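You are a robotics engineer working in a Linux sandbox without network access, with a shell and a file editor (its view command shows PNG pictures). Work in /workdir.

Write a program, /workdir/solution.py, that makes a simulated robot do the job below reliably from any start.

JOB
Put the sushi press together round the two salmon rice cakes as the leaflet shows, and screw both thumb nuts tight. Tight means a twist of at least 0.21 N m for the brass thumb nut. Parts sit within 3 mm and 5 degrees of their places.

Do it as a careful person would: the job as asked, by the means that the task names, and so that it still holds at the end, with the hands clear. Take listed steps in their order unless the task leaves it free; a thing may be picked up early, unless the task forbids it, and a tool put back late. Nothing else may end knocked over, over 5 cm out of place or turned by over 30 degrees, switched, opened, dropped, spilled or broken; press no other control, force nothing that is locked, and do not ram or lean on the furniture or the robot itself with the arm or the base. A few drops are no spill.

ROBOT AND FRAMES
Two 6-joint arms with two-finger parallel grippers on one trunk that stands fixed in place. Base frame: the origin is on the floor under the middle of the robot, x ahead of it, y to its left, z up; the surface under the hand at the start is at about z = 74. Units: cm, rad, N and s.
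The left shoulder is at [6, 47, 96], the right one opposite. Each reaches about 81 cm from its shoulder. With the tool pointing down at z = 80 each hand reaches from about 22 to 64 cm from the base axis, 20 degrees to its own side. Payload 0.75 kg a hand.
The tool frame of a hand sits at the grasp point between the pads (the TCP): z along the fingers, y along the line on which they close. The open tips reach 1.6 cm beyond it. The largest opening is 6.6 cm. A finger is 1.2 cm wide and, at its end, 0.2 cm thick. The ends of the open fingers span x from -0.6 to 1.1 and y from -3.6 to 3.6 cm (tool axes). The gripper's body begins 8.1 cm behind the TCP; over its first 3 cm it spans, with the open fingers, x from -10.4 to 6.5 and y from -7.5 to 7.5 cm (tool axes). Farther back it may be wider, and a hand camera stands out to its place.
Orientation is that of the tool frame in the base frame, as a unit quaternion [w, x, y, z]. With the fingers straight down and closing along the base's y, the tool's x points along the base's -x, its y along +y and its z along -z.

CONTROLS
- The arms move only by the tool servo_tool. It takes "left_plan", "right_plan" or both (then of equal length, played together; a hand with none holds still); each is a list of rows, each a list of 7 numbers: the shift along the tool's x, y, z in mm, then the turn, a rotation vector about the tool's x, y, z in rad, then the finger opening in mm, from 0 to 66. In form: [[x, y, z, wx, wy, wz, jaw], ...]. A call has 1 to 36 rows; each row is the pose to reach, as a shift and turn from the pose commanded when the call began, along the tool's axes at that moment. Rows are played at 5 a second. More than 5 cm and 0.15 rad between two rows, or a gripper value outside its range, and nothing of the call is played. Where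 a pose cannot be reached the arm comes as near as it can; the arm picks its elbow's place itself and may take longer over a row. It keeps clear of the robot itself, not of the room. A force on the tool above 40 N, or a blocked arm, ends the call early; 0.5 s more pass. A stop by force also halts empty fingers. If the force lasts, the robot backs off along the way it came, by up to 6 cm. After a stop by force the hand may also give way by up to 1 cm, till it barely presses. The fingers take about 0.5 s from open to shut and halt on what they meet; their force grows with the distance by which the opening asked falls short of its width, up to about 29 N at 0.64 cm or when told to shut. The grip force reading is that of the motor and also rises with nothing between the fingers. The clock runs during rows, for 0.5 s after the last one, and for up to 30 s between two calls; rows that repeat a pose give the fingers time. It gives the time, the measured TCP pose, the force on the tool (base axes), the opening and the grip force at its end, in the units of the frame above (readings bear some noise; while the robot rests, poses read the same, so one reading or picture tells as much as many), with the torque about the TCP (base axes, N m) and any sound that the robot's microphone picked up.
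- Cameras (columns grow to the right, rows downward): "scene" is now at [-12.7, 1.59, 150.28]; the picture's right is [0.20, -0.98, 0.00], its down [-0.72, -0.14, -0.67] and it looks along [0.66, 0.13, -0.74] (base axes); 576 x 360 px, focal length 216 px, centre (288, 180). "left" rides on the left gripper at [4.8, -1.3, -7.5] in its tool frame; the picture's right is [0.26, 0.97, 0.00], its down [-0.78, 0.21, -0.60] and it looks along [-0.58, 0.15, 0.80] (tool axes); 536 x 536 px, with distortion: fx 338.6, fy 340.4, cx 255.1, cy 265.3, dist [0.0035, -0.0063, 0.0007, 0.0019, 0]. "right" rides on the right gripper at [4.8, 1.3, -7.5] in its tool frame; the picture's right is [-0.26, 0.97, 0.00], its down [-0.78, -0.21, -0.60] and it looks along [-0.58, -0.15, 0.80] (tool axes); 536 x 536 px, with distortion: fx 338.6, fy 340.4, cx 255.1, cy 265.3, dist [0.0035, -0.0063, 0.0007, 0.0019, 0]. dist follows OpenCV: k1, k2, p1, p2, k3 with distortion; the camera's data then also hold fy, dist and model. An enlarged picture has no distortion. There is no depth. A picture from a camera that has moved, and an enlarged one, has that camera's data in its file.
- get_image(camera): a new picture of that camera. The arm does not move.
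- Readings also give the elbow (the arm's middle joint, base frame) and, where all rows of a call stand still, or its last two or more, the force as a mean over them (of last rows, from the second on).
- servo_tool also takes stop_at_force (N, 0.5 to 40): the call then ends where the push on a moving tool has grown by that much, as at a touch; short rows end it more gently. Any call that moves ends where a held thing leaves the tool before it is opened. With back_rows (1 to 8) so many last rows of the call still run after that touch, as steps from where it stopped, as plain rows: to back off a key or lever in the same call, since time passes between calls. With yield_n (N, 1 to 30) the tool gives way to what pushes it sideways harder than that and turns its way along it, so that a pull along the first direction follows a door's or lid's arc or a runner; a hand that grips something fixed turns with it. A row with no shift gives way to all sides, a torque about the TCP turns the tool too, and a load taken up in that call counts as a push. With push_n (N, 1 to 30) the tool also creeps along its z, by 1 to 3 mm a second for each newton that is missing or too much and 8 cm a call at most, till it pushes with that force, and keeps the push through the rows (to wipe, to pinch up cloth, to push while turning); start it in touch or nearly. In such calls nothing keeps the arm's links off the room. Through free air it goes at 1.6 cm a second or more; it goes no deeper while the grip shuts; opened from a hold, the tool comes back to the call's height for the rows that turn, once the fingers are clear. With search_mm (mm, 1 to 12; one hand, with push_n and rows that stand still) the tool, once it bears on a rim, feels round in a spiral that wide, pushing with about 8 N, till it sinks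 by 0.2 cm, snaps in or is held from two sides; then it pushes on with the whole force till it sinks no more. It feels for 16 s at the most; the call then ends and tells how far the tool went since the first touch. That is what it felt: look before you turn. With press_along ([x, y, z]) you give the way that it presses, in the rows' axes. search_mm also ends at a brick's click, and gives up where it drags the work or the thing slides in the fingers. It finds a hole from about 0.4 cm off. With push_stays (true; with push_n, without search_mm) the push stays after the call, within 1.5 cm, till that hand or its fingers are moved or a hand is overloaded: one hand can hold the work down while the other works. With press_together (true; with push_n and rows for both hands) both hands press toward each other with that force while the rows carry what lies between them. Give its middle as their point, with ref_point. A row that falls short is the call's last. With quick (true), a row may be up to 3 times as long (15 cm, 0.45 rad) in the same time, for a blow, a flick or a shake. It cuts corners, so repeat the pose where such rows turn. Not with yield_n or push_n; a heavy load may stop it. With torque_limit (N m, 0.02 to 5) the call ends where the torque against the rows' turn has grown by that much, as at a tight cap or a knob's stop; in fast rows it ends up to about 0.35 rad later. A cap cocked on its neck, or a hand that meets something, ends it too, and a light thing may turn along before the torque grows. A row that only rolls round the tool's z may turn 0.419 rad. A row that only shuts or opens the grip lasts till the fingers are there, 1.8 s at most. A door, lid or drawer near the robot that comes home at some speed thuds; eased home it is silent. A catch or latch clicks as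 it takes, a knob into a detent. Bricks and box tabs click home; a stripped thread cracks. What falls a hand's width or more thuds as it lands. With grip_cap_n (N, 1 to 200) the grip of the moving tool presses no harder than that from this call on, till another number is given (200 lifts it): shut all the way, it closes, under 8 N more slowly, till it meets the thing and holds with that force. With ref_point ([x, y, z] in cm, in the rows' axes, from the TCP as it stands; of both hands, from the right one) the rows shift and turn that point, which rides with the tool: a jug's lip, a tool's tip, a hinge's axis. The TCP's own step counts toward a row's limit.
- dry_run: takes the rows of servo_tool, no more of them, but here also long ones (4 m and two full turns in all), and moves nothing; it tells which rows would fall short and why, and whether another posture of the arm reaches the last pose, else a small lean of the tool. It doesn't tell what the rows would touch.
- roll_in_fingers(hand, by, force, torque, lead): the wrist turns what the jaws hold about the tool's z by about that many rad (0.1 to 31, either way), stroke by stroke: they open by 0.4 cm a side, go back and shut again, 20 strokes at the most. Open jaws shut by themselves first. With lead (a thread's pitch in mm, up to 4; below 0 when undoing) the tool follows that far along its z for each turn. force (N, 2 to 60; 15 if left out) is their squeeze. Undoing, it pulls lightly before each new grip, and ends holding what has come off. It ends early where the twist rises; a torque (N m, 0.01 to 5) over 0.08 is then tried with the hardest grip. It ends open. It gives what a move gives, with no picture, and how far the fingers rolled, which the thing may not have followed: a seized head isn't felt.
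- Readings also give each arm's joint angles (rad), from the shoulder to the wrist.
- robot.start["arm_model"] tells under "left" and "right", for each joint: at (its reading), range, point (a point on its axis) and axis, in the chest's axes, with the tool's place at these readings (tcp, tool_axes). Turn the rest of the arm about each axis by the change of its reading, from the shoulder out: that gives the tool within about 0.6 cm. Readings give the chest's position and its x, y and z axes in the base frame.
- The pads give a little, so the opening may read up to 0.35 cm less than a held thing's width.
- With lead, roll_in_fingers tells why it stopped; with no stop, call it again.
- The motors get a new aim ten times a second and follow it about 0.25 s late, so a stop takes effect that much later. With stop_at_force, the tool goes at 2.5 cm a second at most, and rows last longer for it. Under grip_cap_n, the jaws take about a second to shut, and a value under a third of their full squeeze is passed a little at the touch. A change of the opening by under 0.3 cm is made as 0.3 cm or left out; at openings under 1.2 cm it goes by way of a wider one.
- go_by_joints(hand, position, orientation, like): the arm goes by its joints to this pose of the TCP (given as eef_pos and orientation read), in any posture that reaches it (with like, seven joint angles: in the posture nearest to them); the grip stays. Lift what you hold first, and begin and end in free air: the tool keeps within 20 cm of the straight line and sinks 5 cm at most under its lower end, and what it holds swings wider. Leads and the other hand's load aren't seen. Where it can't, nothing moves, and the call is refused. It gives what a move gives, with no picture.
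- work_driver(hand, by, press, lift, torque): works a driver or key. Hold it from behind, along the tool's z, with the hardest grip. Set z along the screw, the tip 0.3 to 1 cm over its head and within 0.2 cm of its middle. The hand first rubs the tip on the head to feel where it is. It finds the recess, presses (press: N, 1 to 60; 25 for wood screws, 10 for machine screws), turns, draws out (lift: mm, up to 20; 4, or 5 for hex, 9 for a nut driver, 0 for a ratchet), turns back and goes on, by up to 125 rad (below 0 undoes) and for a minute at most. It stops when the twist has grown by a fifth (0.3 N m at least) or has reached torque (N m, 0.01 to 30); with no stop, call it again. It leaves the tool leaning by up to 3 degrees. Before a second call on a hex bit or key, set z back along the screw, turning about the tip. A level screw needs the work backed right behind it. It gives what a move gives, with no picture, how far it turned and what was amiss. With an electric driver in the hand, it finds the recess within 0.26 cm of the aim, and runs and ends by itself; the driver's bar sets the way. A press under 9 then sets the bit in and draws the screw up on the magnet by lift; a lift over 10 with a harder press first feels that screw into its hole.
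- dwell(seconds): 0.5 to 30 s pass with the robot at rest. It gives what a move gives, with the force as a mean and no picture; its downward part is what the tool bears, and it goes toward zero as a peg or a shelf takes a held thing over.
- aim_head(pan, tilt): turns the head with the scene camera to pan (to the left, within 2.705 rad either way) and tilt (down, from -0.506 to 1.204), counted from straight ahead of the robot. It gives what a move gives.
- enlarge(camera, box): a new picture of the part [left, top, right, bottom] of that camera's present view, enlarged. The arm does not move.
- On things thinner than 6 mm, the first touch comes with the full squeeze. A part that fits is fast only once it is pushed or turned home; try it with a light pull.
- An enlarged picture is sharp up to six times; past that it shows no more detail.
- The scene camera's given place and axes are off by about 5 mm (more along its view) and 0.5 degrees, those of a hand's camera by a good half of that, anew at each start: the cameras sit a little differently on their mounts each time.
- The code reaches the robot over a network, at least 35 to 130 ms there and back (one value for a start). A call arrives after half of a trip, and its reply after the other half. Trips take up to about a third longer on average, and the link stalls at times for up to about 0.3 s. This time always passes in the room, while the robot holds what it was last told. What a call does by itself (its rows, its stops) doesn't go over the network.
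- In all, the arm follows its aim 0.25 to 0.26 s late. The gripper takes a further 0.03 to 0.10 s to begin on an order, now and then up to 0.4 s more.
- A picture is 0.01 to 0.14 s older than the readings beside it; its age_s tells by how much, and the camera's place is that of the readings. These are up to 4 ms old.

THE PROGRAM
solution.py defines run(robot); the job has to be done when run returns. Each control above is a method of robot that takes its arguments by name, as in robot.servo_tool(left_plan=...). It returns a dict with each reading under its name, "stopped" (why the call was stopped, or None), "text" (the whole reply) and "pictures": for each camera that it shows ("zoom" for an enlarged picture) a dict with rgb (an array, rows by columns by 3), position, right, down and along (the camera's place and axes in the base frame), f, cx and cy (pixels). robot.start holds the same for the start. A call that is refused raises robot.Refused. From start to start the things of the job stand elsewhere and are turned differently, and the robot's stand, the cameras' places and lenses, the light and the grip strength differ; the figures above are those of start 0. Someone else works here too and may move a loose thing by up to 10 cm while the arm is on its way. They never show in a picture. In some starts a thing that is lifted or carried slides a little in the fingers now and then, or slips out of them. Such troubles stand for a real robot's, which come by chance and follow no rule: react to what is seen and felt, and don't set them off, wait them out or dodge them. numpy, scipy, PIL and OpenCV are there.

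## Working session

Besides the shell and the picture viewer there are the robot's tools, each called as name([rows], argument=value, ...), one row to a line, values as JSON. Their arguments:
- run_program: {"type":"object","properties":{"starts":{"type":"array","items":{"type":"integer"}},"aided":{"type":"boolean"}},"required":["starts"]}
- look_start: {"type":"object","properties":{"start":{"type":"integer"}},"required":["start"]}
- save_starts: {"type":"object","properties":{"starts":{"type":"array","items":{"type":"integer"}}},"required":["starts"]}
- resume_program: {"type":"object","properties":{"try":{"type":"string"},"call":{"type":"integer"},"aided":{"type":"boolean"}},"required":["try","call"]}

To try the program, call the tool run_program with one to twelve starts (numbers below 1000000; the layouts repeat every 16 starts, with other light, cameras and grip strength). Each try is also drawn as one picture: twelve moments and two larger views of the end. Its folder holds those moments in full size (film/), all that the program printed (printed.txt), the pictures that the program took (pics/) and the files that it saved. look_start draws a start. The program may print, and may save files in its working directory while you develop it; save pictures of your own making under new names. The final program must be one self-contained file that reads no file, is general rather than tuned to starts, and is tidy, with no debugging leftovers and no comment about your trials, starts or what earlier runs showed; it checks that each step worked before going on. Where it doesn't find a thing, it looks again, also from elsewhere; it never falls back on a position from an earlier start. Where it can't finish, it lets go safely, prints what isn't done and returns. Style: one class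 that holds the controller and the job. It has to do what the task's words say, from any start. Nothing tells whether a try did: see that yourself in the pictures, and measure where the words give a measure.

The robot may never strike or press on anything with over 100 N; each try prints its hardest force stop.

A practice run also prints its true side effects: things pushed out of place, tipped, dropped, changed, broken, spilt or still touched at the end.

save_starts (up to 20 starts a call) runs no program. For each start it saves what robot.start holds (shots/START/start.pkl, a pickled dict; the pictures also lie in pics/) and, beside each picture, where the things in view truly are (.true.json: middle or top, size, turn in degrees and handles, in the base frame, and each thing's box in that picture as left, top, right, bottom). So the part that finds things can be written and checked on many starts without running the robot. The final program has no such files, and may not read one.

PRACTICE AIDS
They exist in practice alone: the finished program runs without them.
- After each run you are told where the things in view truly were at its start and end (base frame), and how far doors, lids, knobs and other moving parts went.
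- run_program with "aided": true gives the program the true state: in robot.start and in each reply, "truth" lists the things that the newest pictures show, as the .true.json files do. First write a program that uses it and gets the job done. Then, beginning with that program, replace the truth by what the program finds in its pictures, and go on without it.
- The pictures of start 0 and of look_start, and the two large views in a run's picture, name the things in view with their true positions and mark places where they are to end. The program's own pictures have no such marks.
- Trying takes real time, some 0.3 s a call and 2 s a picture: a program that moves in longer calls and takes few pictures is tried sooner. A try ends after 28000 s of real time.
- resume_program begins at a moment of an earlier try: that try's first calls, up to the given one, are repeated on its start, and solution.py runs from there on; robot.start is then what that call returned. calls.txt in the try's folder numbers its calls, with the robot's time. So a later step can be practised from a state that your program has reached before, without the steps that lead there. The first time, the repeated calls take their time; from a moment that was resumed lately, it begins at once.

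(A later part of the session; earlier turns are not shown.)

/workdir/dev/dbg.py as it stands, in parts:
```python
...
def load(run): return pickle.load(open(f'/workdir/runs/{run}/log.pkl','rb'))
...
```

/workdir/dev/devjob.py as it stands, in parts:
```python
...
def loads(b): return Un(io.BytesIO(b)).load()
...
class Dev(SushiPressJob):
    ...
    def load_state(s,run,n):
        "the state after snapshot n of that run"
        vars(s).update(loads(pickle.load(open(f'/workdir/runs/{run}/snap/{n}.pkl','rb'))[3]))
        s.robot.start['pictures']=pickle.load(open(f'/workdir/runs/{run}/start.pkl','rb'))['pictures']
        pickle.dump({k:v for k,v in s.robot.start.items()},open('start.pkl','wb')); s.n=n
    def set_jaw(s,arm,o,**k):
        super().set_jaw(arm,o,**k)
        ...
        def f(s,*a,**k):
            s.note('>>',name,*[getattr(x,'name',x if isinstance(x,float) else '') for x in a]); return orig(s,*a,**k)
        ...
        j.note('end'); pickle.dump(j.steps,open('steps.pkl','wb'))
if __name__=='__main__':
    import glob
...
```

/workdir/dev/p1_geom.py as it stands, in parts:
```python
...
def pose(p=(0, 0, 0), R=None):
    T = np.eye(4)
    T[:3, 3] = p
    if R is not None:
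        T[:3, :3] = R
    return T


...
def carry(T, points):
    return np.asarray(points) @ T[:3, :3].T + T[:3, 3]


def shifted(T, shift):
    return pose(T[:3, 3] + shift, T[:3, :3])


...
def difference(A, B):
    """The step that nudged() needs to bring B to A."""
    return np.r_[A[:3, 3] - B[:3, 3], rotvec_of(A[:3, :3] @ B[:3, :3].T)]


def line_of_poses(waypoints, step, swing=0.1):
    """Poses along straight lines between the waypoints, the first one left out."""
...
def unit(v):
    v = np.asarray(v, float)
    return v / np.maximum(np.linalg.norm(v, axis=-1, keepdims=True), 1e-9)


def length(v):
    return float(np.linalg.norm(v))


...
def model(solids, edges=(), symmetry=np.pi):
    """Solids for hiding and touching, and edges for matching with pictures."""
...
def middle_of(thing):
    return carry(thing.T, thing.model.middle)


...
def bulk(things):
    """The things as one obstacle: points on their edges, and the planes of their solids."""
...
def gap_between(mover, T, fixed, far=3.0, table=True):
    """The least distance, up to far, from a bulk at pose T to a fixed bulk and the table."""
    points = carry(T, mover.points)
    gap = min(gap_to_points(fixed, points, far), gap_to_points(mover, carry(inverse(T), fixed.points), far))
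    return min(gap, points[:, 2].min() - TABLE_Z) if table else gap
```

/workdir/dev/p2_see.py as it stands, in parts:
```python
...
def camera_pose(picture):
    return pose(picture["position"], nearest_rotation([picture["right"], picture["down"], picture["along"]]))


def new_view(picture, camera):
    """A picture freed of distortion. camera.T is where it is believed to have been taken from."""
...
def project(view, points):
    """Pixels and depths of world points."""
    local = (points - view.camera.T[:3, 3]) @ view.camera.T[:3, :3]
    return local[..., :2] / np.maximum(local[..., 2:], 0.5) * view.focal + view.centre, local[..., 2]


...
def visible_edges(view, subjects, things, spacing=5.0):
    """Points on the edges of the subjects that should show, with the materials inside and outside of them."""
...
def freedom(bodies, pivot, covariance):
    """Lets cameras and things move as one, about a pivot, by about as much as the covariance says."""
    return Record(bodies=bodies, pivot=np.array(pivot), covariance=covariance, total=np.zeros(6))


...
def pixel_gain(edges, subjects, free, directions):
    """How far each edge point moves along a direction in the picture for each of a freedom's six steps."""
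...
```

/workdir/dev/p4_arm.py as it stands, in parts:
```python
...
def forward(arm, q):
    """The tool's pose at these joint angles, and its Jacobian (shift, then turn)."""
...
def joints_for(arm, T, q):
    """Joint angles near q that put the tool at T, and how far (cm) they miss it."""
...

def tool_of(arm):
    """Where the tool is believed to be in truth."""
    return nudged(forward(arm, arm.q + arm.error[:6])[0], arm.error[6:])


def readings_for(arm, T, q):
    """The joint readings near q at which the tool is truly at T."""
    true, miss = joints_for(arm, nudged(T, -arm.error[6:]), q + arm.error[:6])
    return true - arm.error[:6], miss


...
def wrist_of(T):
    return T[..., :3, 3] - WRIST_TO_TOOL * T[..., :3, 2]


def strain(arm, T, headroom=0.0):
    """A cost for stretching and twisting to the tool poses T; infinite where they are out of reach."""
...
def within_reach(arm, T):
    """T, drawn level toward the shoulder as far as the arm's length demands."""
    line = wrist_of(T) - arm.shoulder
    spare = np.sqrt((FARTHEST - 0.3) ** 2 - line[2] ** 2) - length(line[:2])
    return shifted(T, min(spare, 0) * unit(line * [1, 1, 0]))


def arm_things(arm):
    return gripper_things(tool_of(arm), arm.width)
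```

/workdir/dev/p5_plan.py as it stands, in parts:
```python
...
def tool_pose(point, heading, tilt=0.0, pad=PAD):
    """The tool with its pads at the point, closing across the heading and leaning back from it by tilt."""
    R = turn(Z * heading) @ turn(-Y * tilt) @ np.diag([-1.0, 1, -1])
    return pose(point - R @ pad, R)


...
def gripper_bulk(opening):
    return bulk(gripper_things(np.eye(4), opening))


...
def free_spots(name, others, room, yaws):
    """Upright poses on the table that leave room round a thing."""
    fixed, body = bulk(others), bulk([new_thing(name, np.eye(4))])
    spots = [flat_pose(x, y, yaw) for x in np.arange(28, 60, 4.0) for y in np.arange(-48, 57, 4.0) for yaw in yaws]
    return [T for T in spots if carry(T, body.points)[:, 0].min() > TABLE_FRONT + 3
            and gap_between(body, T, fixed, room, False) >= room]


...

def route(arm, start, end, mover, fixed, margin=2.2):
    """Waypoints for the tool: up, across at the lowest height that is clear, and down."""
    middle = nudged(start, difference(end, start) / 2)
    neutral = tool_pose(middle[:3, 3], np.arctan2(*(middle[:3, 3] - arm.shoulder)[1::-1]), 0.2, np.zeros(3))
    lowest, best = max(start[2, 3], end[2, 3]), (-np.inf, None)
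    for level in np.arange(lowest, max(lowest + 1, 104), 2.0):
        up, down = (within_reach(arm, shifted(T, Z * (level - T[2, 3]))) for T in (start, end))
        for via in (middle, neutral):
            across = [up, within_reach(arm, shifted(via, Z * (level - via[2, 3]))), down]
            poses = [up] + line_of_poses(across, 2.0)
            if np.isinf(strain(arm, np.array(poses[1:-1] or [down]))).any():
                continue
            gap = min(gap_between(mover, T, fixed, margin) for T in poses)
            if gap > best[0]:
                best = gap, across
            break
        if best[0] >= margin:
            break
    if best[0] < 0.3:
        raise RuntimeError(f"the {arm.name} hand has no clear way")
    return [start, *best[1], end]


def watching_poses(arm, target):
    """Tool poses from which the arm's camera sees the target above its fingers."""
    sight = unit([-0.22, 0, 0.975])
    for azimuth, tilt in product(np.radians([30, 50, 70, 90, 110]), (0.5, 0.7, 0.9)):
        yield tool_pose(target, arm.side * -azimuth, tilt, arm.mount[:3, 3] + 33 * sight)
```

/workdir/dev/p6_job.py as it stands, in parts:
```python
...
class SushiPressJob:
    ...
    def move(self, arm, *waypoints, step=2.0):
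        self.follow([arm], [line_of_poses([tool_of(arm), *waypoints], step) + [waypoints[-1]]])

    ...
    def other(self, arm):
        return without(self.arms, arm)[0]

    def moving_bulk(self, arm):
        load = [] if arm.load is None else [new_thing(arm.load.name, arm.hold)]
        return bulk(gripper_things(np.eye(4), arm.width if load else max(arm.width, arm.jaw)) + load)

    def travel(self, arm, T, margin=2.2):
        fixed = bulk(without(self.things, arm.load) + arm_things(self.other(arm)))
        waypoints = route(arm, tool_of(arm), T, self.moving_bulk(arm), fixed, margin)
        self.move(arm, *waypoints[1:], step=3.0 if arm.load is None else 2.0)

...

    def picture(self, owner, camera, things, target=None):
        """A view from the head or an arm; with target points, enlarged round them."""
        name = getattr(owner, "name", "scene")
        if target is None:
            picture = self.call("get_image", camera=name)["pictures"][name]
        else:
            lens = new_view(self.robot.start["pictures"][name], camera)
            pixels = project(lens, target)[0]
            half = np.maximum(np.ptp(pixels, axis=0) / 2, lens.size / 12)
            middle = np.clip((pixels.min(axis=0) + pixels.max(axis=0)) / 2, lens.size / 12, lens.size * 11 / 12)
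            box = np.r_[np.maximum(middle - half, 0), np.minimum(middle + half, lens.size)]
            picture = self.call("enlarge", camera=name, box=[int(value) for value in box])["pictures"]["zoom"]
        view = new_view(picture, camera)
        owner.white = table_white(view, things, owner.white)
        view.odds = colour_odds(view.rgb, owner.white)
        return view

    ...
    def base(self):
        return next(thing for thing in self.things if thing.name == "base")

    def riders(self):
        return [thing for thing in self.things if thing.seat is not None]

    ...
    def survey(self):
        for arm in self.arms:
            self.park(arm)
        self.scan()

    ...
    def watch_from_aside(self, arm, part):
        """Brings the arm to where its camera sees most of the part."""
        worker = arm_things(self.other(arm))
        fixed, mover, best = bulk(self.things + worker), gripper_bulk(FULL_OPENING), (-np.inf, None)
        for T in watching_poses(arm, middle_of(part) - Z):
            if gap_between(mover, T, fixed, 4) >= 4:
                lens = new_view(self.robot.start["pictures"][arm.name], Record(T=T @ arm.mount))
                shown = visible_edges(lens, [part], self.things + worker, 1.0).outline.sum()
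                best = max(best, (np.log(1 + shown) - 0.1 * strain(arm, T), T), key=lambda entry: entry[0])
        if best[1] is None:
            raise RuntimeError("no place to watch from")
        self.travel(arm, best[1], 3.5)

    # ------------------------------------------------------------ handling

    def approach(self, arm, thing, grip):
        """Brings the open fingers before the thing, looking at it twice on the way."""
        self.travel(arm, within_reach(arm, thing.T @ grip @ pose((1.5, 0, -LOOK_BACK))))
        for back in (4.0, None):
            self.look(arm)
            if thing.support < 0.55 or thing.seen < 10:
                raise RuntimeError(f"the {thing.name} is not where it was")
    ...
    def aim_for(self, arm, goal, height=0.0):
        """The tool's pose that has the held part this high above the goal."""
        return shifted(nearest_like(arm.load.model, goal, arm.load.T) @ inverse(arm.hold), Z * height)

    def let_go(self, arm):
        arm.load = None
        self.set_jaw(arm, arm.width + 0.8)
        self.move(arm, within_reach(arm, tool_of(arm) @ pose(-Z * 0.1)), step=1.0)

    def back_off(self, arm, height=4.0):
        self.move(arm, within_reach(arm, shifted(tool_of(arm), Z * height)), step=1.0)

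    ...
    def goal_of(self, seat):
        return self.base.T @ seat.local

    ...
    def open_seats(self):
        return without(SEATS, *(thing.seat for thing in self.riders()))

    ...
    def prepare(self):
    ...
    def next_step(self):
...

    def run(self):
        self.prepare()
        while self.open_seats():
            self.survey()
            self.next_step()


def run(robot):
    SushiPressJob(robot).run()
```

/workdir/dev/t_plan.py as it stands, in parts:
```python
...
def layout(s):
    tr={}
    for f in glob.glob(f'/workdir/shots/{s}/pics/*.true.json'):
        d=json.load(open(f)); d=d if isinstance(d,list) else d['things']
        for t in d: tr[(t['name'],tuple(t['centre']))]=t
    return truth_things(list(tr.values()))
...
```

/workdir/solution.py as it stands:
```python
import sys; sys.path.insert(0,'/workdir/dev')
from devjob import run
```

View /workdir/runs/011_start0/film.png

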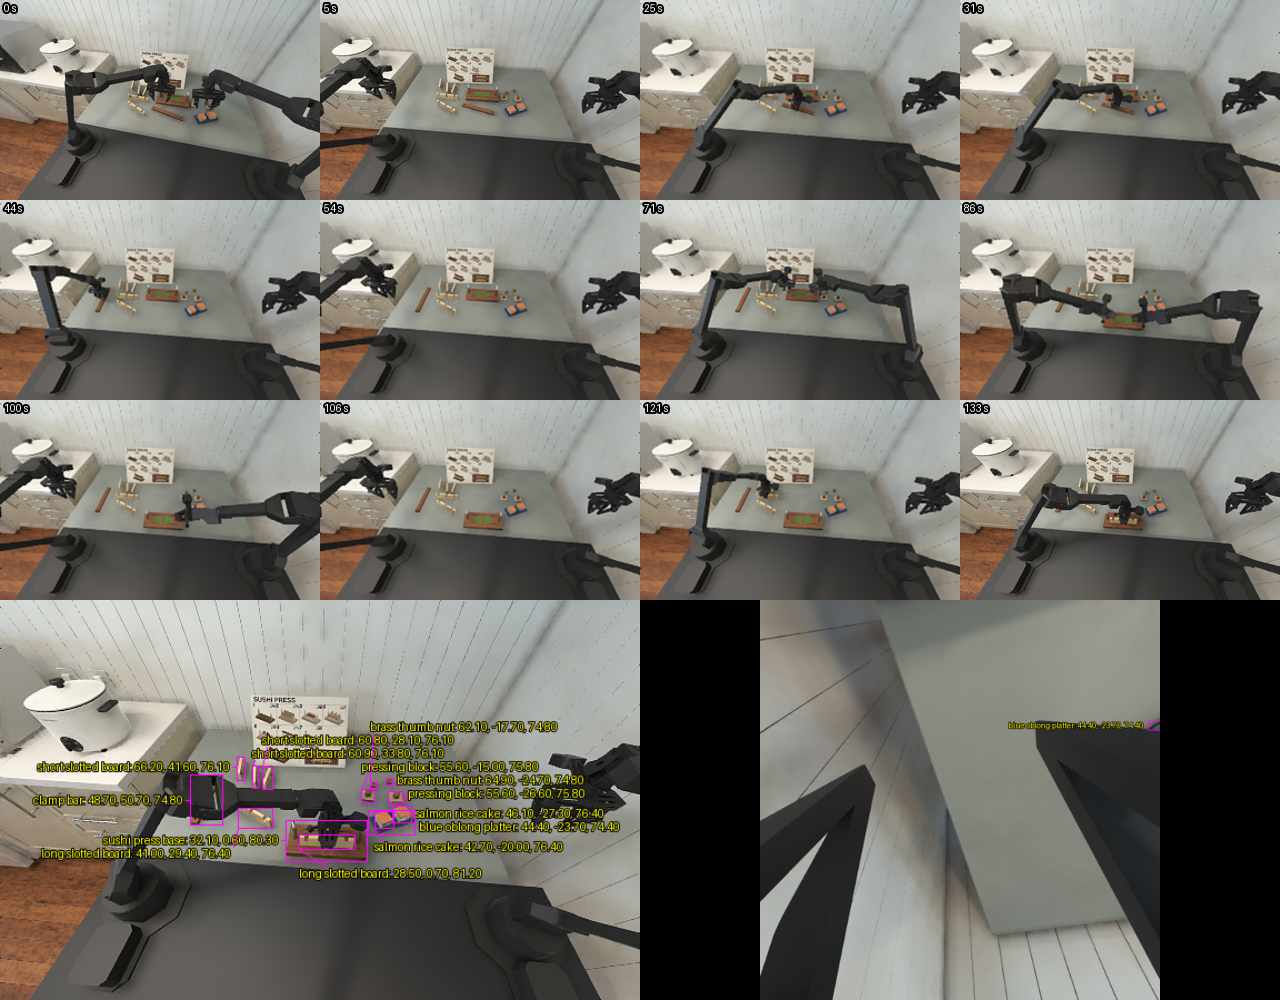

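```bash
cd /workdir/dev; export OMP_NUM_THREADS=1 OPENBLAS_NUM_THREADS=1; cat > t_sim.py <<'EOF'
"""kinematic stand-in for the robot: tests planning and routes on the true layouts"""
from t_plan import layout
from p6_job import *
import pickle,sys,time,traceback
np.set_printoptions(linewidth=200,precision=1,suppress=True)
class S(SushiPressJob):
    rows=0; worst=0
    def note(s,*a): pass
    def call(s,control,**k): return {'stopped':None}
    def follow(s,arms,paths,wound=False,**k):
        s.rows+=max(map(len,paths))
        for a,p in zip(arms,paths):
            for T in p:
                q,miss=readings_for(a,T,a.q)
                if miss>0.3: print(f'MISS({a.name[0]} {miss:.1f} {q})',end=' ')
                if miss>1.5: raise RuntimeError('cannot reach')
                s.worst=max(s.worst,np.abs(q-a.q).max()); a.q=q
            a.command=tool_of(a)
            if a.load is not None: a.load.T=tool_of(a)@a.hold
    def set_jaw(s,a,o,**k):
        a.jaw=min(o,FULL_OPENING); a.width=a.jaw if o else s.expect
    def take(s,arm,thing,grip): s.expect=grip.width; super().take(arm,thing,grip)
    def slide_base(s,path):
        s.expect=1.7; T=s.base.T; super().slide_base(path); print('SLIDE',s.base.T[:2,3],end=' ')
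        for t in s.riders(): t.T=s.base.T@t.seat.local
    def look(s,*a,**k):
        for t in s.things: t.support,t.seen=1,100
    def scan(s,*a,**k): pass
    def lower(s,arm,T,*a,**k):
        s.follow([arm],[[T]]); return 0
    def screw_down(s,arm,seat,*a):
        s.lower(arm,s.aim_for(arm,s.goal_of(seat))); p=arm.load; s.let_go(arm); s.back_off(arm); p.seat=seat
    def watch_from_aside(s,arm,part,*a):
        super().watch_from_aside(arm,part,*a); T=tool_of(arm); lens=new_view(s.robot.start["pictures"][arm.name],Record(T=T@arm.mount))
        n=visible_edges(lens,[part],s.things+arm_things(s.other(arm))+arm_things(arm),1.0).outline.sum()
        print(f'{part.name[:3]}:az{np.degrees(np.arctan2(T[1,2],T[0,2])):.0f}/{np.degrees(np.arccos(-T[2,2])):.0f}/n{n}',end=' ')
for l in map(int,sys.argv[1:]):
    t0=time.time(); print('\n',l,end=' ')
    j=S(Record(start=pickle.load(open(f'/workdir/shots/{l}/start.pkl','rb')))); j.things=layout(l)
    for a in j.arms:
        a.q=joints_for(a,tool_pose(np.array([26,52*a.side,101]),0),np.array([0,-0.5,1.8,0,1.5,0]))[0]; a.command=tool_of(a)
    try:
        for _ in range(26):
            if j.open_seats(): j.survey(); j.next_step()
        j.survey()
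    except RuntimeError as e: print('FAIL',e,[f.name for f in traceback.extract_tb(e.__traceback__)][1:],len(j.open_seats()))
    print('rows',j.rows,'jump',round(j.worst,2),'time',round(time.time()-t0,1))
EOF
python3 t_sim.py 0
python3 - <<'EOF'
from devjob import *
import json
from PIL import Image
j=Record(**loads(pickle.load(open('/workdir/runs/011_start0/snap/70.pkl','rb'))[3]))
p=json.load(open('/workdir/runs/011_start0/pics/005_scene.json')); p['rgb']=np.array(Image.open('/workdir/runs/011_start0/pics/005_scene.png').convert('RGB'))
v=new_view(p,j.head); im=cv2.resize(p['rgb'],None,fx=2.5,fy=2.5)
for x in range(20,111,10):
    for y in range(-70,81,10):
        q=(project(v,np.array([x,y,74.]))[0]+0.5)*2.5; cv2.circle(im,tuple(np.int32(q)),2,(255,0,0) if y%50 else (0,0,255),-1)
cv2.imwrite('/tmp/m.png',im[100:650,200:1300,::-1]); print([a.q for a in j.arms])
EOF
```

```text
 0 SLIDE [32.  2.] lon:az30/40/n225 FAIL the right hand has no clear way ['next_step', 'fill', 'fit_part', 'watch_from_aside', 'watch_from_aside', 'travel', 'route'] 11
rows 464 jump 0.23 time 4.5
[array([-0.21, -0.5 ,  2.16,  0.03,  1.47, -0.23]), array([-0.33, -0.51,  2.18,  0.04,  1.45, -0.29])]
```

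View /tmp/m.png

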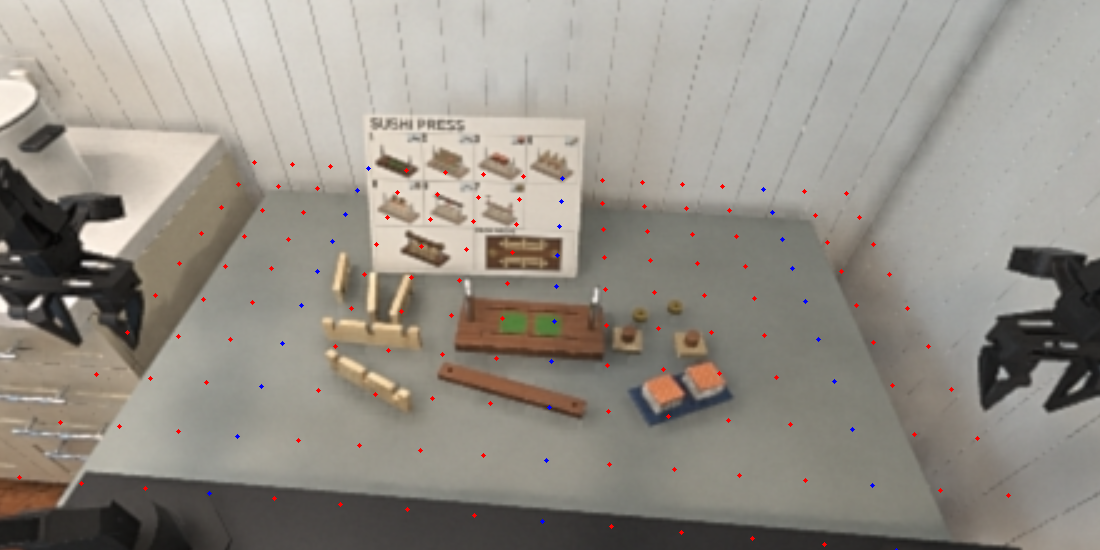

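```bash
cd /workdir/dev; export OMP_NUM_THREADS=1 OPENBLAS_NUM_THREADS=1; python3 - <<'EOF'
from devjob import *
j=Record(**loads(pickle.load(open('/workdir/runs/011_start0/snap/70.pkl','rb'))[3]))
a=j.arms[1]
for T in watching_poses(a,np.array([29,1,80.])):
    q,m=joints_for(a,T,a.q)
    print(T[:3,3],T[:3,2],strain(a,T),wrist_of(T)-a.shoulder,q,round(m,2))
print(a.limits.T)
EOF
```

```text
[ 17.37  -7.17 100.64] [ 0.42  0.24 -0.88] 0.2157024437820942 [ 3.08 35.05 22.2 ] [ 1.48  0.01  1.82 -0.47  1.06  1.14] 0.0
[14.07 -9.08 97.42] [ 0.56  0.32 -0.76] 0.8662735971343583 [-3.08 31.5  16.72] [ 1.67 -0.04  2.07 -0.8   0.95  1.58] 0.0
[ 11.38 -10.63  93.5 ] [ 0.68  0.39 -0.62] 2.7422073761237162 [-8.18 28.55  9.93] [ 1.85  0.04  2.25 -1.15  0.98  2.08] 0.0
[ 20.87 -10.65 100.64] [ 0.31  0.37 -0.88] 0.010970072709798181 [ 8.72 29.02 22.2 ] [ 1.28 -0.15  2.   -0.26  0.84  0.53] 0.0
[ 18.42 -13.58  97.42] [ 0.41  0.49 -0.76] 0.17594319444403217 [ 4.14 23.57 16.72] [ 1.4  -0.28  2.33 -0.65  0.56  0.99] 0.0
[ 16.42 -15.96  93.5 ] [ 0.5   0.6  -0.62] 3.281354463350753 [ 0.36 19.06  9.93] [ 1.55 -0.29  2.61 -1.5   0.51  1.95] 0.0
[ 25.35 -12.73 100.64] [ 0.16  0.45 -0.88] 0.0009867198940407401 [16.08 25.28 22.2 ] [ 1.   -0.16  2.01  0.14  0.8  -0.29] 0.0
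[ 24.04 -16.32  97.42] [ 0.22  0.61 -0.76] 0.442788151893693 [13.64 18.59 16.72] [ 0.94 -0.31  2.36  0.42  0.45 -0.61] 0.0
[ 22.98 -19.24  93.5 ] [ 0.27  0.74 -0.62] 6.029213533737433 [11.63 13.06  9.93] [ 0.84 -0.35  2.66  1.69  0.3  -1.94] 0.0
[ 30.26 -13.15 100.64] [ 0.    0.48 -0.88] 0.11244986720583941 [24.27 24.28 22.2 ] [ 0.79 -0.02  1.86  0.42  0.98 -0.97] 0.0
[ 30.26 -16.97  97.42] [ 0.    0.64 -0.76] 0.6279497351568605 [24.27 17.16 16.72] [ 0.62 -0.1   2.14  0.8   0.82 -1.44] 0.0
[ 30.26 -20.08  93.5 ] [ 0.    0.78 -0.62] 2.7937792457559807 [24.27 11.28  9.93] [ 0.44 -0.04  2.36  1.25  0.84 -2.04] 0.0
[ 35.03 -11.87 100.64] [-0.16  0.45 -0.88] 0.44241456220097825 [32.32 26.14 22.2 ] [ 0.68  0.21  1.56  0.5   1.24 -1.37] 0.0
[ 36.33 -15.46  97.42] [-0.22  0.61 -0.76] 1.1300506054434145 [34.75 19.46 16.72] [ 0.51  0.21  1.75  0.76  1.17 -1.71] 0.0
[ 37.4  -18.37  93.5 ] [-0.27  0.74 -0.62] 2.4454740139549336 [36.76 13.93  9.93] [ 0.36  0.3   1.87  1.    1.2  -2.06] 0.0
[[-3.05 -1.82  0.03 -3.05 -1.83 -3.05]
 [ 3.05  1.22  3.11  3.05  2.2   3.05]]
```

```bash
cd /workdir/dev; export OMP_NUM_THREADS=1 OPENBLAS_NUM_THREADS=1; python3 - <<'EOF'
s=open('p5_plan.py').read()
a=s.index('def route')
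s=s[:a]+'''def route(arm, start, end, mover, fixed, margin=2.2):
    """Waypoints for the tool: up, across by the joints at the lowest height that is clear, and down."""
    lowest, best = max(start[2, 3], end[2, 3]), (-np.inf, None)
    for level in np.arange(lowest, max(lowest + 1, 106), 2.0):
        up, down = (within_reach(arm, shifted(T, Z * (level - T[2, 3]))) for T in (start, end))
        postures = [posture_for(arm, T) for T in (up, down)]
        if any(q is None for q in postures):
            continue
        count = 2 + int(max(length(difference(up, down)[:3]) / 5, np.abs(postures[1] - postures[0]).max() / 0.19))
        across = [forward(arm, q)[0] for q in np.linspace(*postures, count)]
        gap = min(gap_between(mover, T, fixed, margin) for T in line_of_poses(across, 2.0))
        best = max(best, (gap, across), key=lambda entry: entry[0])
        if gap >= margin:
            break
    if best[0] < 0.3:
        raise RuntimeError(f"the {arm.name} hand has no clear way")
    return [*best[1], end]


def watching_poses(arm, target):
    """Tool poses from which the arm's camera sees the target above its fingers."""
    sight = unit([-0.22, 0, 0.975])
    for azimuth, tilt in product(np.radians([45, 60, 75, 90, 105, 120]), (0.5, 0.7, 0.9)):
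        yield tool_pose(target, arm.side * -azimuth, tilt, arm.mount[:3, 3] + 33 * sight)


def information(view, part, things):
    """How much the part's edges in a view would tell about its pose."""
    edges = visible_edges(view, [part], things, 1.0)
    gain = pixel_gain(edges, [part], freedom([part], middle_of(part), None), edges.normal)[edges.outline]
    return gain.T @ gain
'''
s=s.replace('''    return [T for T in spots if carry(T, body.points)[:, 0].min() > TABLE_FRONT + 3
            and gap''','''    return [T for T in spots if np.all(carry(T, body.points)[:, :2] > (TABLE_FRONT + 3, -46))
            and gap''')
open('p5_plan.py','w').write(s)
s=open('p4_arm.py').read()
s=s.replace('''def tool_of(arm):''','''def posture_for(arm, T):
    """The joint angles for T with the elbow up and the wrist bent forward, or None."""
    line = wrist_of(T) - arm.shoulder
    q, miss = joints_for(arm, T, np.array([np.arctan2(line[1], line[0]), 0, 1.8, 0, 1.2, 0]))
    return q if miss < 0.1 and q[4] > 0.1 else None


def tool_of(arm):''')
open('p4_arm.py','w').write(s)
s=open('p6_job.py').read()
s=s.replace('''        waypoints = route(arm, tool_of(arm), T, self.moving_bulk(arm), fixed, margin)
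        self.move(arm, *waypoints[1:], step''','''        self.move(arm, *route(arm, tool_of(arm), T, self.moving_bulk(arm), fixed, margin), step''')
a=s.index('        fixed, mover, best = bulk(self.things + worker)'); b=s.index('        if best[1] is None:')
s=s[:a]+'''        things, mover, best = self.things + worker, gripper_bulk(FULL_OPENING), (np.inf, None)
        fixed = bulk(things)
        known = information(self.lens("scene", self.head), part, things) + np.diag([10, 10, 10, 200, 200, 200])
        for T in watching_poses(arm, middle_of(part) - Z):
            if gap_between(mover, T, fixed, 4) >= 4:
                doubt = np.diag(np.linalg.inv(known + information(self.lens(arm.name, Record(T=T @ arm.mount)), part, things)))
                cost = np.log(doubt @ np.repeat([1, part.model.reach ** 2 / 4], 3)) + 0.2 * strain(arm, T)
                best = min(best, (cost, T), key=lambda entry: entry[0])
'''+s[b:]
s=s.replace('''            lens = new_view(self.robot.start["pictures"][name], camera)
''','''            lens = self.lens(name, camera)
''').replace('''    def picture(self, owner''','''    def lens(self, name, camera):
        """A view that only serves to tell where things would show."""
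        return new_view(self.robot.start["pictures"][name], camera)

    def picture(self, owner''')
open('p6_job.py','w').write(s)
s=open('t_sim.py').read()
s=s.replace("j.things=layout(l)","j.things=layout(l); j.head.T=camera_pose(j.robot.start['pictures']['scene'])")
open('t_sim.py','w').write(s)
EOF
(python3 t_sim.py 0 1 2 3 4 5 6 7 > /tmp/a.txt 2>&1 & python3 t_sim.py 8 9 10 11 12 13 14 15 > /tmp/b.txt 2>&1; wait); cat /tmp/a.txt /tmp/b.txt | cut -c1-700
```

```text
 0 SLIDE [32.  2.] lon:az120/40/n164 lon:az120/40/n157 cak:az-90/40/n52 cak:az-105/40/n56 sho:az75/40/n161 sho:az75/29/n134 sho:az90/29/n152 blo:az-120/29/n95 blo:az-120/40/n93 bar:az45/52/n263 nut:az-105/40/n31 nut:az105/40/n27 rows 2464 jump 0.17 time 11.0

 1 SLIDE [34.  6.] lon:az120/52/n165 lon:az120/52/n145 cak:az-75/40/n52 cak:az-60/40/n53 sho:az90/40/n163 sho:az90/29/n120 sho:az90/40/n180 blo:az-120/29/n96 blo:az-120/40/n96 bar:az45/52/n273 nut:az-105/40/n30 nut:az105/52/n22 rows 2433 jump 0.18 time 9.2

 2 SLIDE [32.  4.] lon:az120/40/n163 lon:az120/40/n157 cak:az-90/40/n51 cak:az-120/40/n44 sho:az75/40/n162 sho:az75/29/n134 sho:az90/29/n154 blo:az-120/29/n96 blo:az-120/40/n97 bar:az45/52/n264 nut:az-105/40/n32 nut:az105/40/n27 rows 2478 jump 0.18 time 9.1

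 3 SLIDE [32.  2.] lon:az120/40/n164 lon:az120/40/n157 cak:az-90/52/n63 cak:az-105/40/n56 sho:az90/29/n140 sho:az75/29/n134 sho:az90/29/n154 blo:az-120/29/n95 blo:az-120/29/n91 bar:az45/52/n263 nut:az-105/40/n31 nut:az105/40/n28 rows 2476 jump 0.17 time 9.0

 4 SLIDE [32.  2.] lon:az120/40/n163 lon:az120/40/n157 cak:az-90/40/n51 cak:az-105/40/n56 sho:az75/40/n161 sho:az75/29/n134 sho:az75/40/n178 blo:az-120/29/n95 blo:az-120/29/n95 bar:az45/52/n263 nut:az-105/40/n31 nut:az105/40/n28 rows 2459 jump 0.15 time 10.0

 5 SLIDE [32.  2.] lon:az120/40/n163 lon:az120/40/n157 cak:az-90/40/n52 cak:az-105/40/n56 sho:az75/40/n162 sho:az75/29/n134 sho:az90/29/n154 blo:az-120/29/n95 blo:az-120/29/n93 bar:az45/52/n263 nut:az-105/40/n31 nut:az105/40/n28 rows 2465 jump 0.17 time 9.4

 6 SLIDE [32.  6.] lon:az120/52/n174 lon:az120/40/n157 cak:az-120/29/n53 cak:az-105/40/n52 sho:az75/40/n162 sho:az75/29/n134 sho:az90/29/n152 blo:az-120/29/n96 blo:az-120/29/n94 bar:az45/52/n264 nut:az-105/40/n31 nut:az105/52/n20 rows 2477 jump 0.19 time 8.5

 7 SLIDE [32.  4.] lon:az120/40/n152 lon:az120/40/n158 cak:az-60/40/n49 cak:az-105/40/n52 sho:az90/29/n140 sho:az75/29/n134 sho:az90/29/n162 blo:az-120/29/n95 blo:az-120/29/n91 bar:az45/52/n264 nut:az-105/40/n31 nut:az105/40/n27 rows 2472 jump 0.18 time 8.3

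 8 SLIDE [44.  4.] lon:az60/40/n239 lon:az45/40/n184 cak:az105/52/n61 cak:az-105/40/n61 SLIDE [32. 14.] sho:az75/40/n162 sho:az75/29/n131 sho:az75/40/n178 blo:az-75/29/n82 blo:az-120/29/n96 bar:az45/52/n264 nut:az105/40/n31 nut:az90/52/n19 rows 2643 jump 0.15 time 11.4

 9 SLIDE [32.  2.] lon:az120/40/n163 lon:az120/40/n157 cak:az-90/40/n52 cak:az-105/40/n56 sho:az90/29/n140 sho:az75/29/n131 sho:az90/29/n162 blo:az-120/29/n95 blo:az-120/40/n94 bar:az45/52/n263 nut:az-105/40/n32 nut:az105/40/n27 rows 2440 jump 0.18 time 9.4

 10 SLIDE [32.  4.] lon:az120/40/n163 lon:az120/40/n157 cak:az-60/40/n49 cak:az-105/40/n52 sho:az75/40/n161 sho:az75/29/n131 sho:az90/29/n152 blo:az-120/29/n95 blo:az-120/40/n94 bar:az45/52/n264 nut:az-105/40/n32 nut:az105/40/n27 rows 2446 jump 0.15 time 8.9

 11 SLIDE [32.  2.] lon:az120/40/n164 lon:az120/52/n154 cak:az-90/40/n51 cak:az-105/40/n56 sho:az75/40/n161 sho:az75/29/n131 sho:az75/40/n179 blo:az-120/29/n95 blo:az-120/40/n97 bar:az45/52/n263 nut:az-105/40/n32 nut:az105/40/n27 rows 2475 jump 0.19 time 9.7

 12 SLIDE [32.  5.] lon:az120/40/n165 lon:az120/40/n158 cak:az-90/40/n52 cak:az-75/40/n55 sho:az75/40/n161 sho:az75/29/n131 sho:az90/29/n152 blo:az-120/29/n96 blo:az-120/29/n87 bar:az45/52/n264 nut:az-105/40/n31 nut:az105/52/n20 rows 2482 jump 0.18 time 8.9

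 13 SLIDE [32.  1.] lon:az120/40/n145 lon:az120/40/n157 cak:az-90/52/n63 cak:az-105/40/n56 sho:az90/29/n140 sho:az75/29/n134 sho:az90/29/n152 blo:az-120/29/n94 blo:az-120/40/n93 bar:az45/52/n263 nut:az-105/40/n32 nut:az105/40/n32 rows 2454 jump 0.15 time 9.2

 14 SLIDE [32.  0.] lon:az120/40/n157 lon:az120/40/n157 cak:az-90/52/n63 cak:az-105/40/n56 sho:az90/29/n140 sho:az75/29/n134 sho:az75/40/n179 blo:az-120/29/n94 blo:az-120/40/n94 FAIL the left hand has no clear way ['next_step', 'fill', 'fit_part', 'watch_from_aside', 'watch_from_aside', 'travel', 'route'] 3
rows 1851 jump 0.14 time 7.2

 15 SLIDE [32.  2.] lon:az120/40/n165 lon:az120/40/n158 cak:az-90/40/n51 cak:az-105/40/n56 sho:az75/40/n161 sho:az75/29/n131 sho:az90/29/n162 blo:az-120/29/n95 blo:az-120/29/n93 FAIL the left hand has no clear way ['next_step', 'fill', 'fit_part', 'watch_from_aside', 'watch_from_aside', 'travel', 'route'] 3
rows 1860 jump 0.14 time 7.1
```

```bash
cd /workdir/dev; export OMP_NUM_THREADS=1 OPENBLAS_NUM_THREADS=1; python3 - <<'EOF'
s=open('p6_job.py').read()
a=s.index('        things, mover, best = self.things + worker'); b=s.index('    # ------------------------------------------------------------ handling')
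s=s[:a]+'''        things, mover, places = self.things + worker, gripper_bulk(FULL_OPENING), []
        fixed = bulk(things)
        known = information(self.lens("scene", self.head), part, things) + np.diag([10, 10, 10, 200, 200, 200])
        for T in watching_poses(arm, middle_of(part) - Z):
            if gap_between(mover, T, fixed, 4) >= 4 and np.isfinite(strain(arm, T)):
                doubt = np.diag(np.linalg.inv(known + information(self.lens(arm.name, Record(T=T @ arm.mount)), part, things)))
                places.append((np.log(doubt @ np.repeat([1, part.model.reach ** 2 / 4], 3)) + 0.2 * strain(arm, T), T))
        for _, T in sorted(places, key=lambda place: place[0]):
            if route(arm, tool_of(arm), T, mover, fixed, 3.5):
                return self.travel(arm, T, 3.5)
        raise RuntimeError("no place to watch from")

'''+s[b:]
s=s.replace('''        self.move(arm, *route(arm, tool_of(arm), T, self.moving_bulk(arm), fixed, margin), step''','''        waypoints = route(arm, tool_of(arm), T, self.moving_bulk(arm), fixed, margin)
        if not waypoints:
            raise RuntimeError(f"the {arm.name} hand has no clear way")
        self.move(arm, *waypoints, step''')
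s=s.replace('''    def run(self):
        self.prepare()
        while''','''    def run(self):
        self.prepare()
        self.work()

    def work(self):
        while''')
open('p6_job.py','w').write(s)
s=open('p5_plan.py').read()
s=s.replace('''    if best[0] < 0.3:
        raise RuntimeError(f"the {arm.name} hand has no clear way")
    return [*best[1], end]''','''    return [*best[1], end] if best[0] > 0.3 else []''')
open('p5_plan.py','w').write(s)
s=open('devjob.py').read()
s=s.replace('''if __name__=='__main__':''','''def resume(run_,n):
    def script(j): j.load_state(run_,n); j.work()
    return lambda robot: run(robot,script)
if __name__=='__main__':''')
open('devjob.py','w').write(s)
EOF
python3 t_sim.py 14 15 | cut -c 150-500
cat > res.sh <<'EOF'
#!/bin/bash
# res.sh RUN N : solution.py resumes from snapshot N of RUN;  res.sh : plain dev run
if [ -z "$1" ]; then printf "import sys; sys.path.insert(0,'/workdir/dev')\nfrom devjob import run\n" > /workdir/solution.py
else printf "import sys; sys.path.insert(0,'/workdir/dev')\nimport devjob\ndef run(robot): devjob.resume('$1',$2)(robot)\n" > /workdir/solution.py; fi
EOF
chmod +x res.sh; ./res.sh 011_start0 70; sed -n 68,72p ../runs/011_start0/calls.txt
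```

```text
120/29/n94 blo:az-120/40/n94 bar:az-120/52/n216 nut:az-105/40/n31 nut:az105/40/n31 rows 2454 jump 0.17 time 11.2

120/29/n95 blo:az-120/29/n93 bar:az-120/52/n219 nut:az-105/40/n31 nut:az105/40/n27 rows 2477 jump 0.16 time 10.8
68 107.9 s enlarge
69 108.0 s enlarge
70 108.1 s enlarge
71 114.5 s servo_tool
72 114.6 s get_image
```

resume_program(try="011_start0", call=70)

```text
start 0: the program crashed; ended at 108 s after 0 calls; force stops 0; side effects: none; picture: runs/012_start0/film.png
truly, at the start (base frame, cm): sushi press base middle [56.8, 3.0, 80.3], turned -90.0 degrees; long slotted board middle [41.0, 29.4, 76.4], turned -117.0 degrees; salmon rice cake middle [42.7, -20.0, 76.4], turned -61.0 degrees; pressing block middle [55.6, -15.0, 75.8], turned -94.0 degrees; long slotted board middle [51.6, 31.5, 76.4], turned -92.0 degrees; salmon rice cake middle [46.1, -27.3, 76.4], turned -68.0 degrees; pressing block middle [55.6, -26.6, 75.8], turned -86.0 degrees; short slotted board middle [66.2, 41.6, 76.1], turned 10.0 degrees; short slotted board middle [60.9, 33.8, 76.1], turned 13.0 degrees; short slotted board middle [60.8, 28.1, 76.1], turned -3.0 degrees; clamp bar middle [42.5, 5.4, 74.8], turned -104.0 degrees; brass thumb nut middle [62.1, -17.7, 74.8], turned 89.0 degrees; brass thumb nut middle [64.9, -24.7, 74.8], turned 55.0 degrees; blue oblong platter middle [44.4, -23.7, 74.4], turned -65.0 degrees
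truly, at the end (base frame, cm): sushi press base middle [32.1, 0.6, 80.3], turned -89.0 degrees; long slotted board middle [41.0, 29.4, 76.4], turned -117.0 degrees; salmon rice cake middle [42.7, -20.0, 76.4], turned -61.0 degrees; pressing block middle [55.6, -15.0, 75.8], turned -94.0 degrees; long slotted board middle [51.6, 31.5, 76.4], turned -92.0 degrees; salmon rice cake middle [46.1, -27.3, 76.4], turned -68.0 degrees; pressing block middle [55.6, -26.6, 75.8], turned -86.0 degrees; short slotted board middle [66.2, 41.6, 76.1], turned 10.0 degrees; short slotted board middle [60.9, 33.8, 76.1], turned 13.0 degrees; short slotted board middle [60.8, 28.1, 76.1], turned -3.0 degrees; clamp bar middle [48.7, 50.7, 74.8], turned 0.0 degrees; brass thumb nut middle [62.1, -17.7, 74.8], turned 89.0 degrees; brass thumb nut middle [64.9, -24.7, 74.8], turned 55.0 degrees; blue oblong platter middle [44.4, -23.7, 74.4], turned -65.0 degrees
Traceback (most recent call last):
  File "solution.py", line 3, in run
    def run(robot): devjob.resume('011_start0',70)(robot)
                    ~~~~~~~~~~~~~~~~~~~~~~~~~~~~~~^^^^^^^
  File "/workdir/dev/devjob.py", line 99, in <lambda>
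    return lambda robot: run(robot,script)
                         ~~~^^^^^^^^^^^^^^
  File "/workdir/dev/devjob.py", line 91, in run
    j=Dev(robot)
  File "/workdir/dev/devjob.py", line 23, in __init__
    super().__init__(robot)
    ~~~~~~~~~~~~~~~~^^^^^^^
  File "/workdir/dev/p6_job.py", line 12, in __init__
    self.arms = [new_arm(robot.start, hand) for hand in HANDS]
                 ~~~~~~~^^^^^^^^^^^^^^^^^^^
  File "/workdir/dev/p4_arm.py", line 21, in new_arm
    mount=inverse(pose_in(start, hand)) @ camera_pose(start["pictures"][hand]), load=None, hold=None)
                                                      ~~~~~~~~~~~~~~~~~^^^^^^
KeyError: 'left'
```

```bash
cd /workdir/dev; python3 - <<'EOF'
s=open('devjob.py').read()
s=s.replace('''        s.robot.start['pictures']=pickle.load(open(f'/workdir/runs/{run}/start.pkl','rb'))['pictures']
        pickle.dump({k:v for k,v in s.robot.start.items()},open('start.pkl','wb')); s.n=n
''','''        s.n=n
''')
s=s.replace('''def resume(run_,n):
    def script(j): j.load_state(run_,n); j.work()
    return lambda robot: run(robot,script)''','''def resume(run_,n,then=lambda j:j.work()):
    def script(j): j.load_state(run_,n); then(j)
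    def go(robot):
        robot.start=pickle.load(open(f'/workdir/runs/{run_}/start.pkl','rb')); run(robot,script)
    return go''')
open('devjob.py','w').write(s)
EOF
```

```text
(no output)
```

resume_program(try="011_start0", call=70)

```text
start 0: the program ran to its end; ended at 274 s after 125 calls; force stops 0; side effects: press cake0 is still touched; picture: runs/013_start0/film.png
truly, at the start (base frame, cm): sushi press base middle [56.8, 3.0, 80.3], turned -90.0 degrees; long slotted board middle [41.0, 29.4, 76.4], turned -117.0 degrees; salmon rice cake middle [42.7, -20.0, 76.4], turned -61.0 degrees; pressing block middle [55.6, -15.0, 75.8], turned -94.0 degrees; long slotted board middle [51.6, 31.5, 76.4], turned -92.0 degrees; salmon rice cake middle [46.1, -27.3, 76.4], turned -68.0 degrees; pressing block middle [55.6, -26.6, 75.8], turned -86.0 degrees; short slotted board middle [66.2, 41.6, 76.1], turned 10.0 degrees; short slotted board middle [60.9, 33.8, 76.1], turned 13.0 degrees; short slotted board middle [60.8, 28.1, 76.1], turned -3.0 degrees; clamp bar middle [42.5, 5.4, 74.8], turned -104.0 degrees; brass thumb nut middle [62.1, -17.7, 74.8], turned 89.0 degrees; brass thumb nut middle [64.9, -24.7, 74.8], turned 55.0 degrees; blue oblong platter middle [44.4, -23.7, 74.4], turned -65.0 degrees
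truly, at the end (base frame, cm): sushi press base middle [32.1, 0.6, 80.3], turned -89.0 degrees; long slotted board middle [35.3, 0.7, 78.2], turned 91.0 degrees; salmon rice cake middle [32.1, -2.4, 82.5], turned -89.0 degrees; pressing block middle [55.6, -15.0, 75.8], turned -94.0 degrees; long slotted board middle [29.0, 0.6, 78.2], turned -89.0 degrees; salmon rice cake middle [46.1, -27.3, 76.4], turned -68.0 degrees; pressing block middle [55.6, -26.6, 75.8], turned -86.0 degrees; short slotted board middle [60.8, 28.1, 76.1], turned -3.0 degrees; clamp bar middle [48.7, 50.7, 74.8], turned 0.0 degrees; brass thumb nut middle [62.1, -17.7, 74.8], turned 89.0 degrees; brass thumb nut middle [64.9, -24.7, 74.8], turned 55.0 degrees; blue oblong platter middle [44.4, -23.7, 74.4], turned -65.0 degrees
EXC RuntimeError('the cake is not in the fingers as it was')
```

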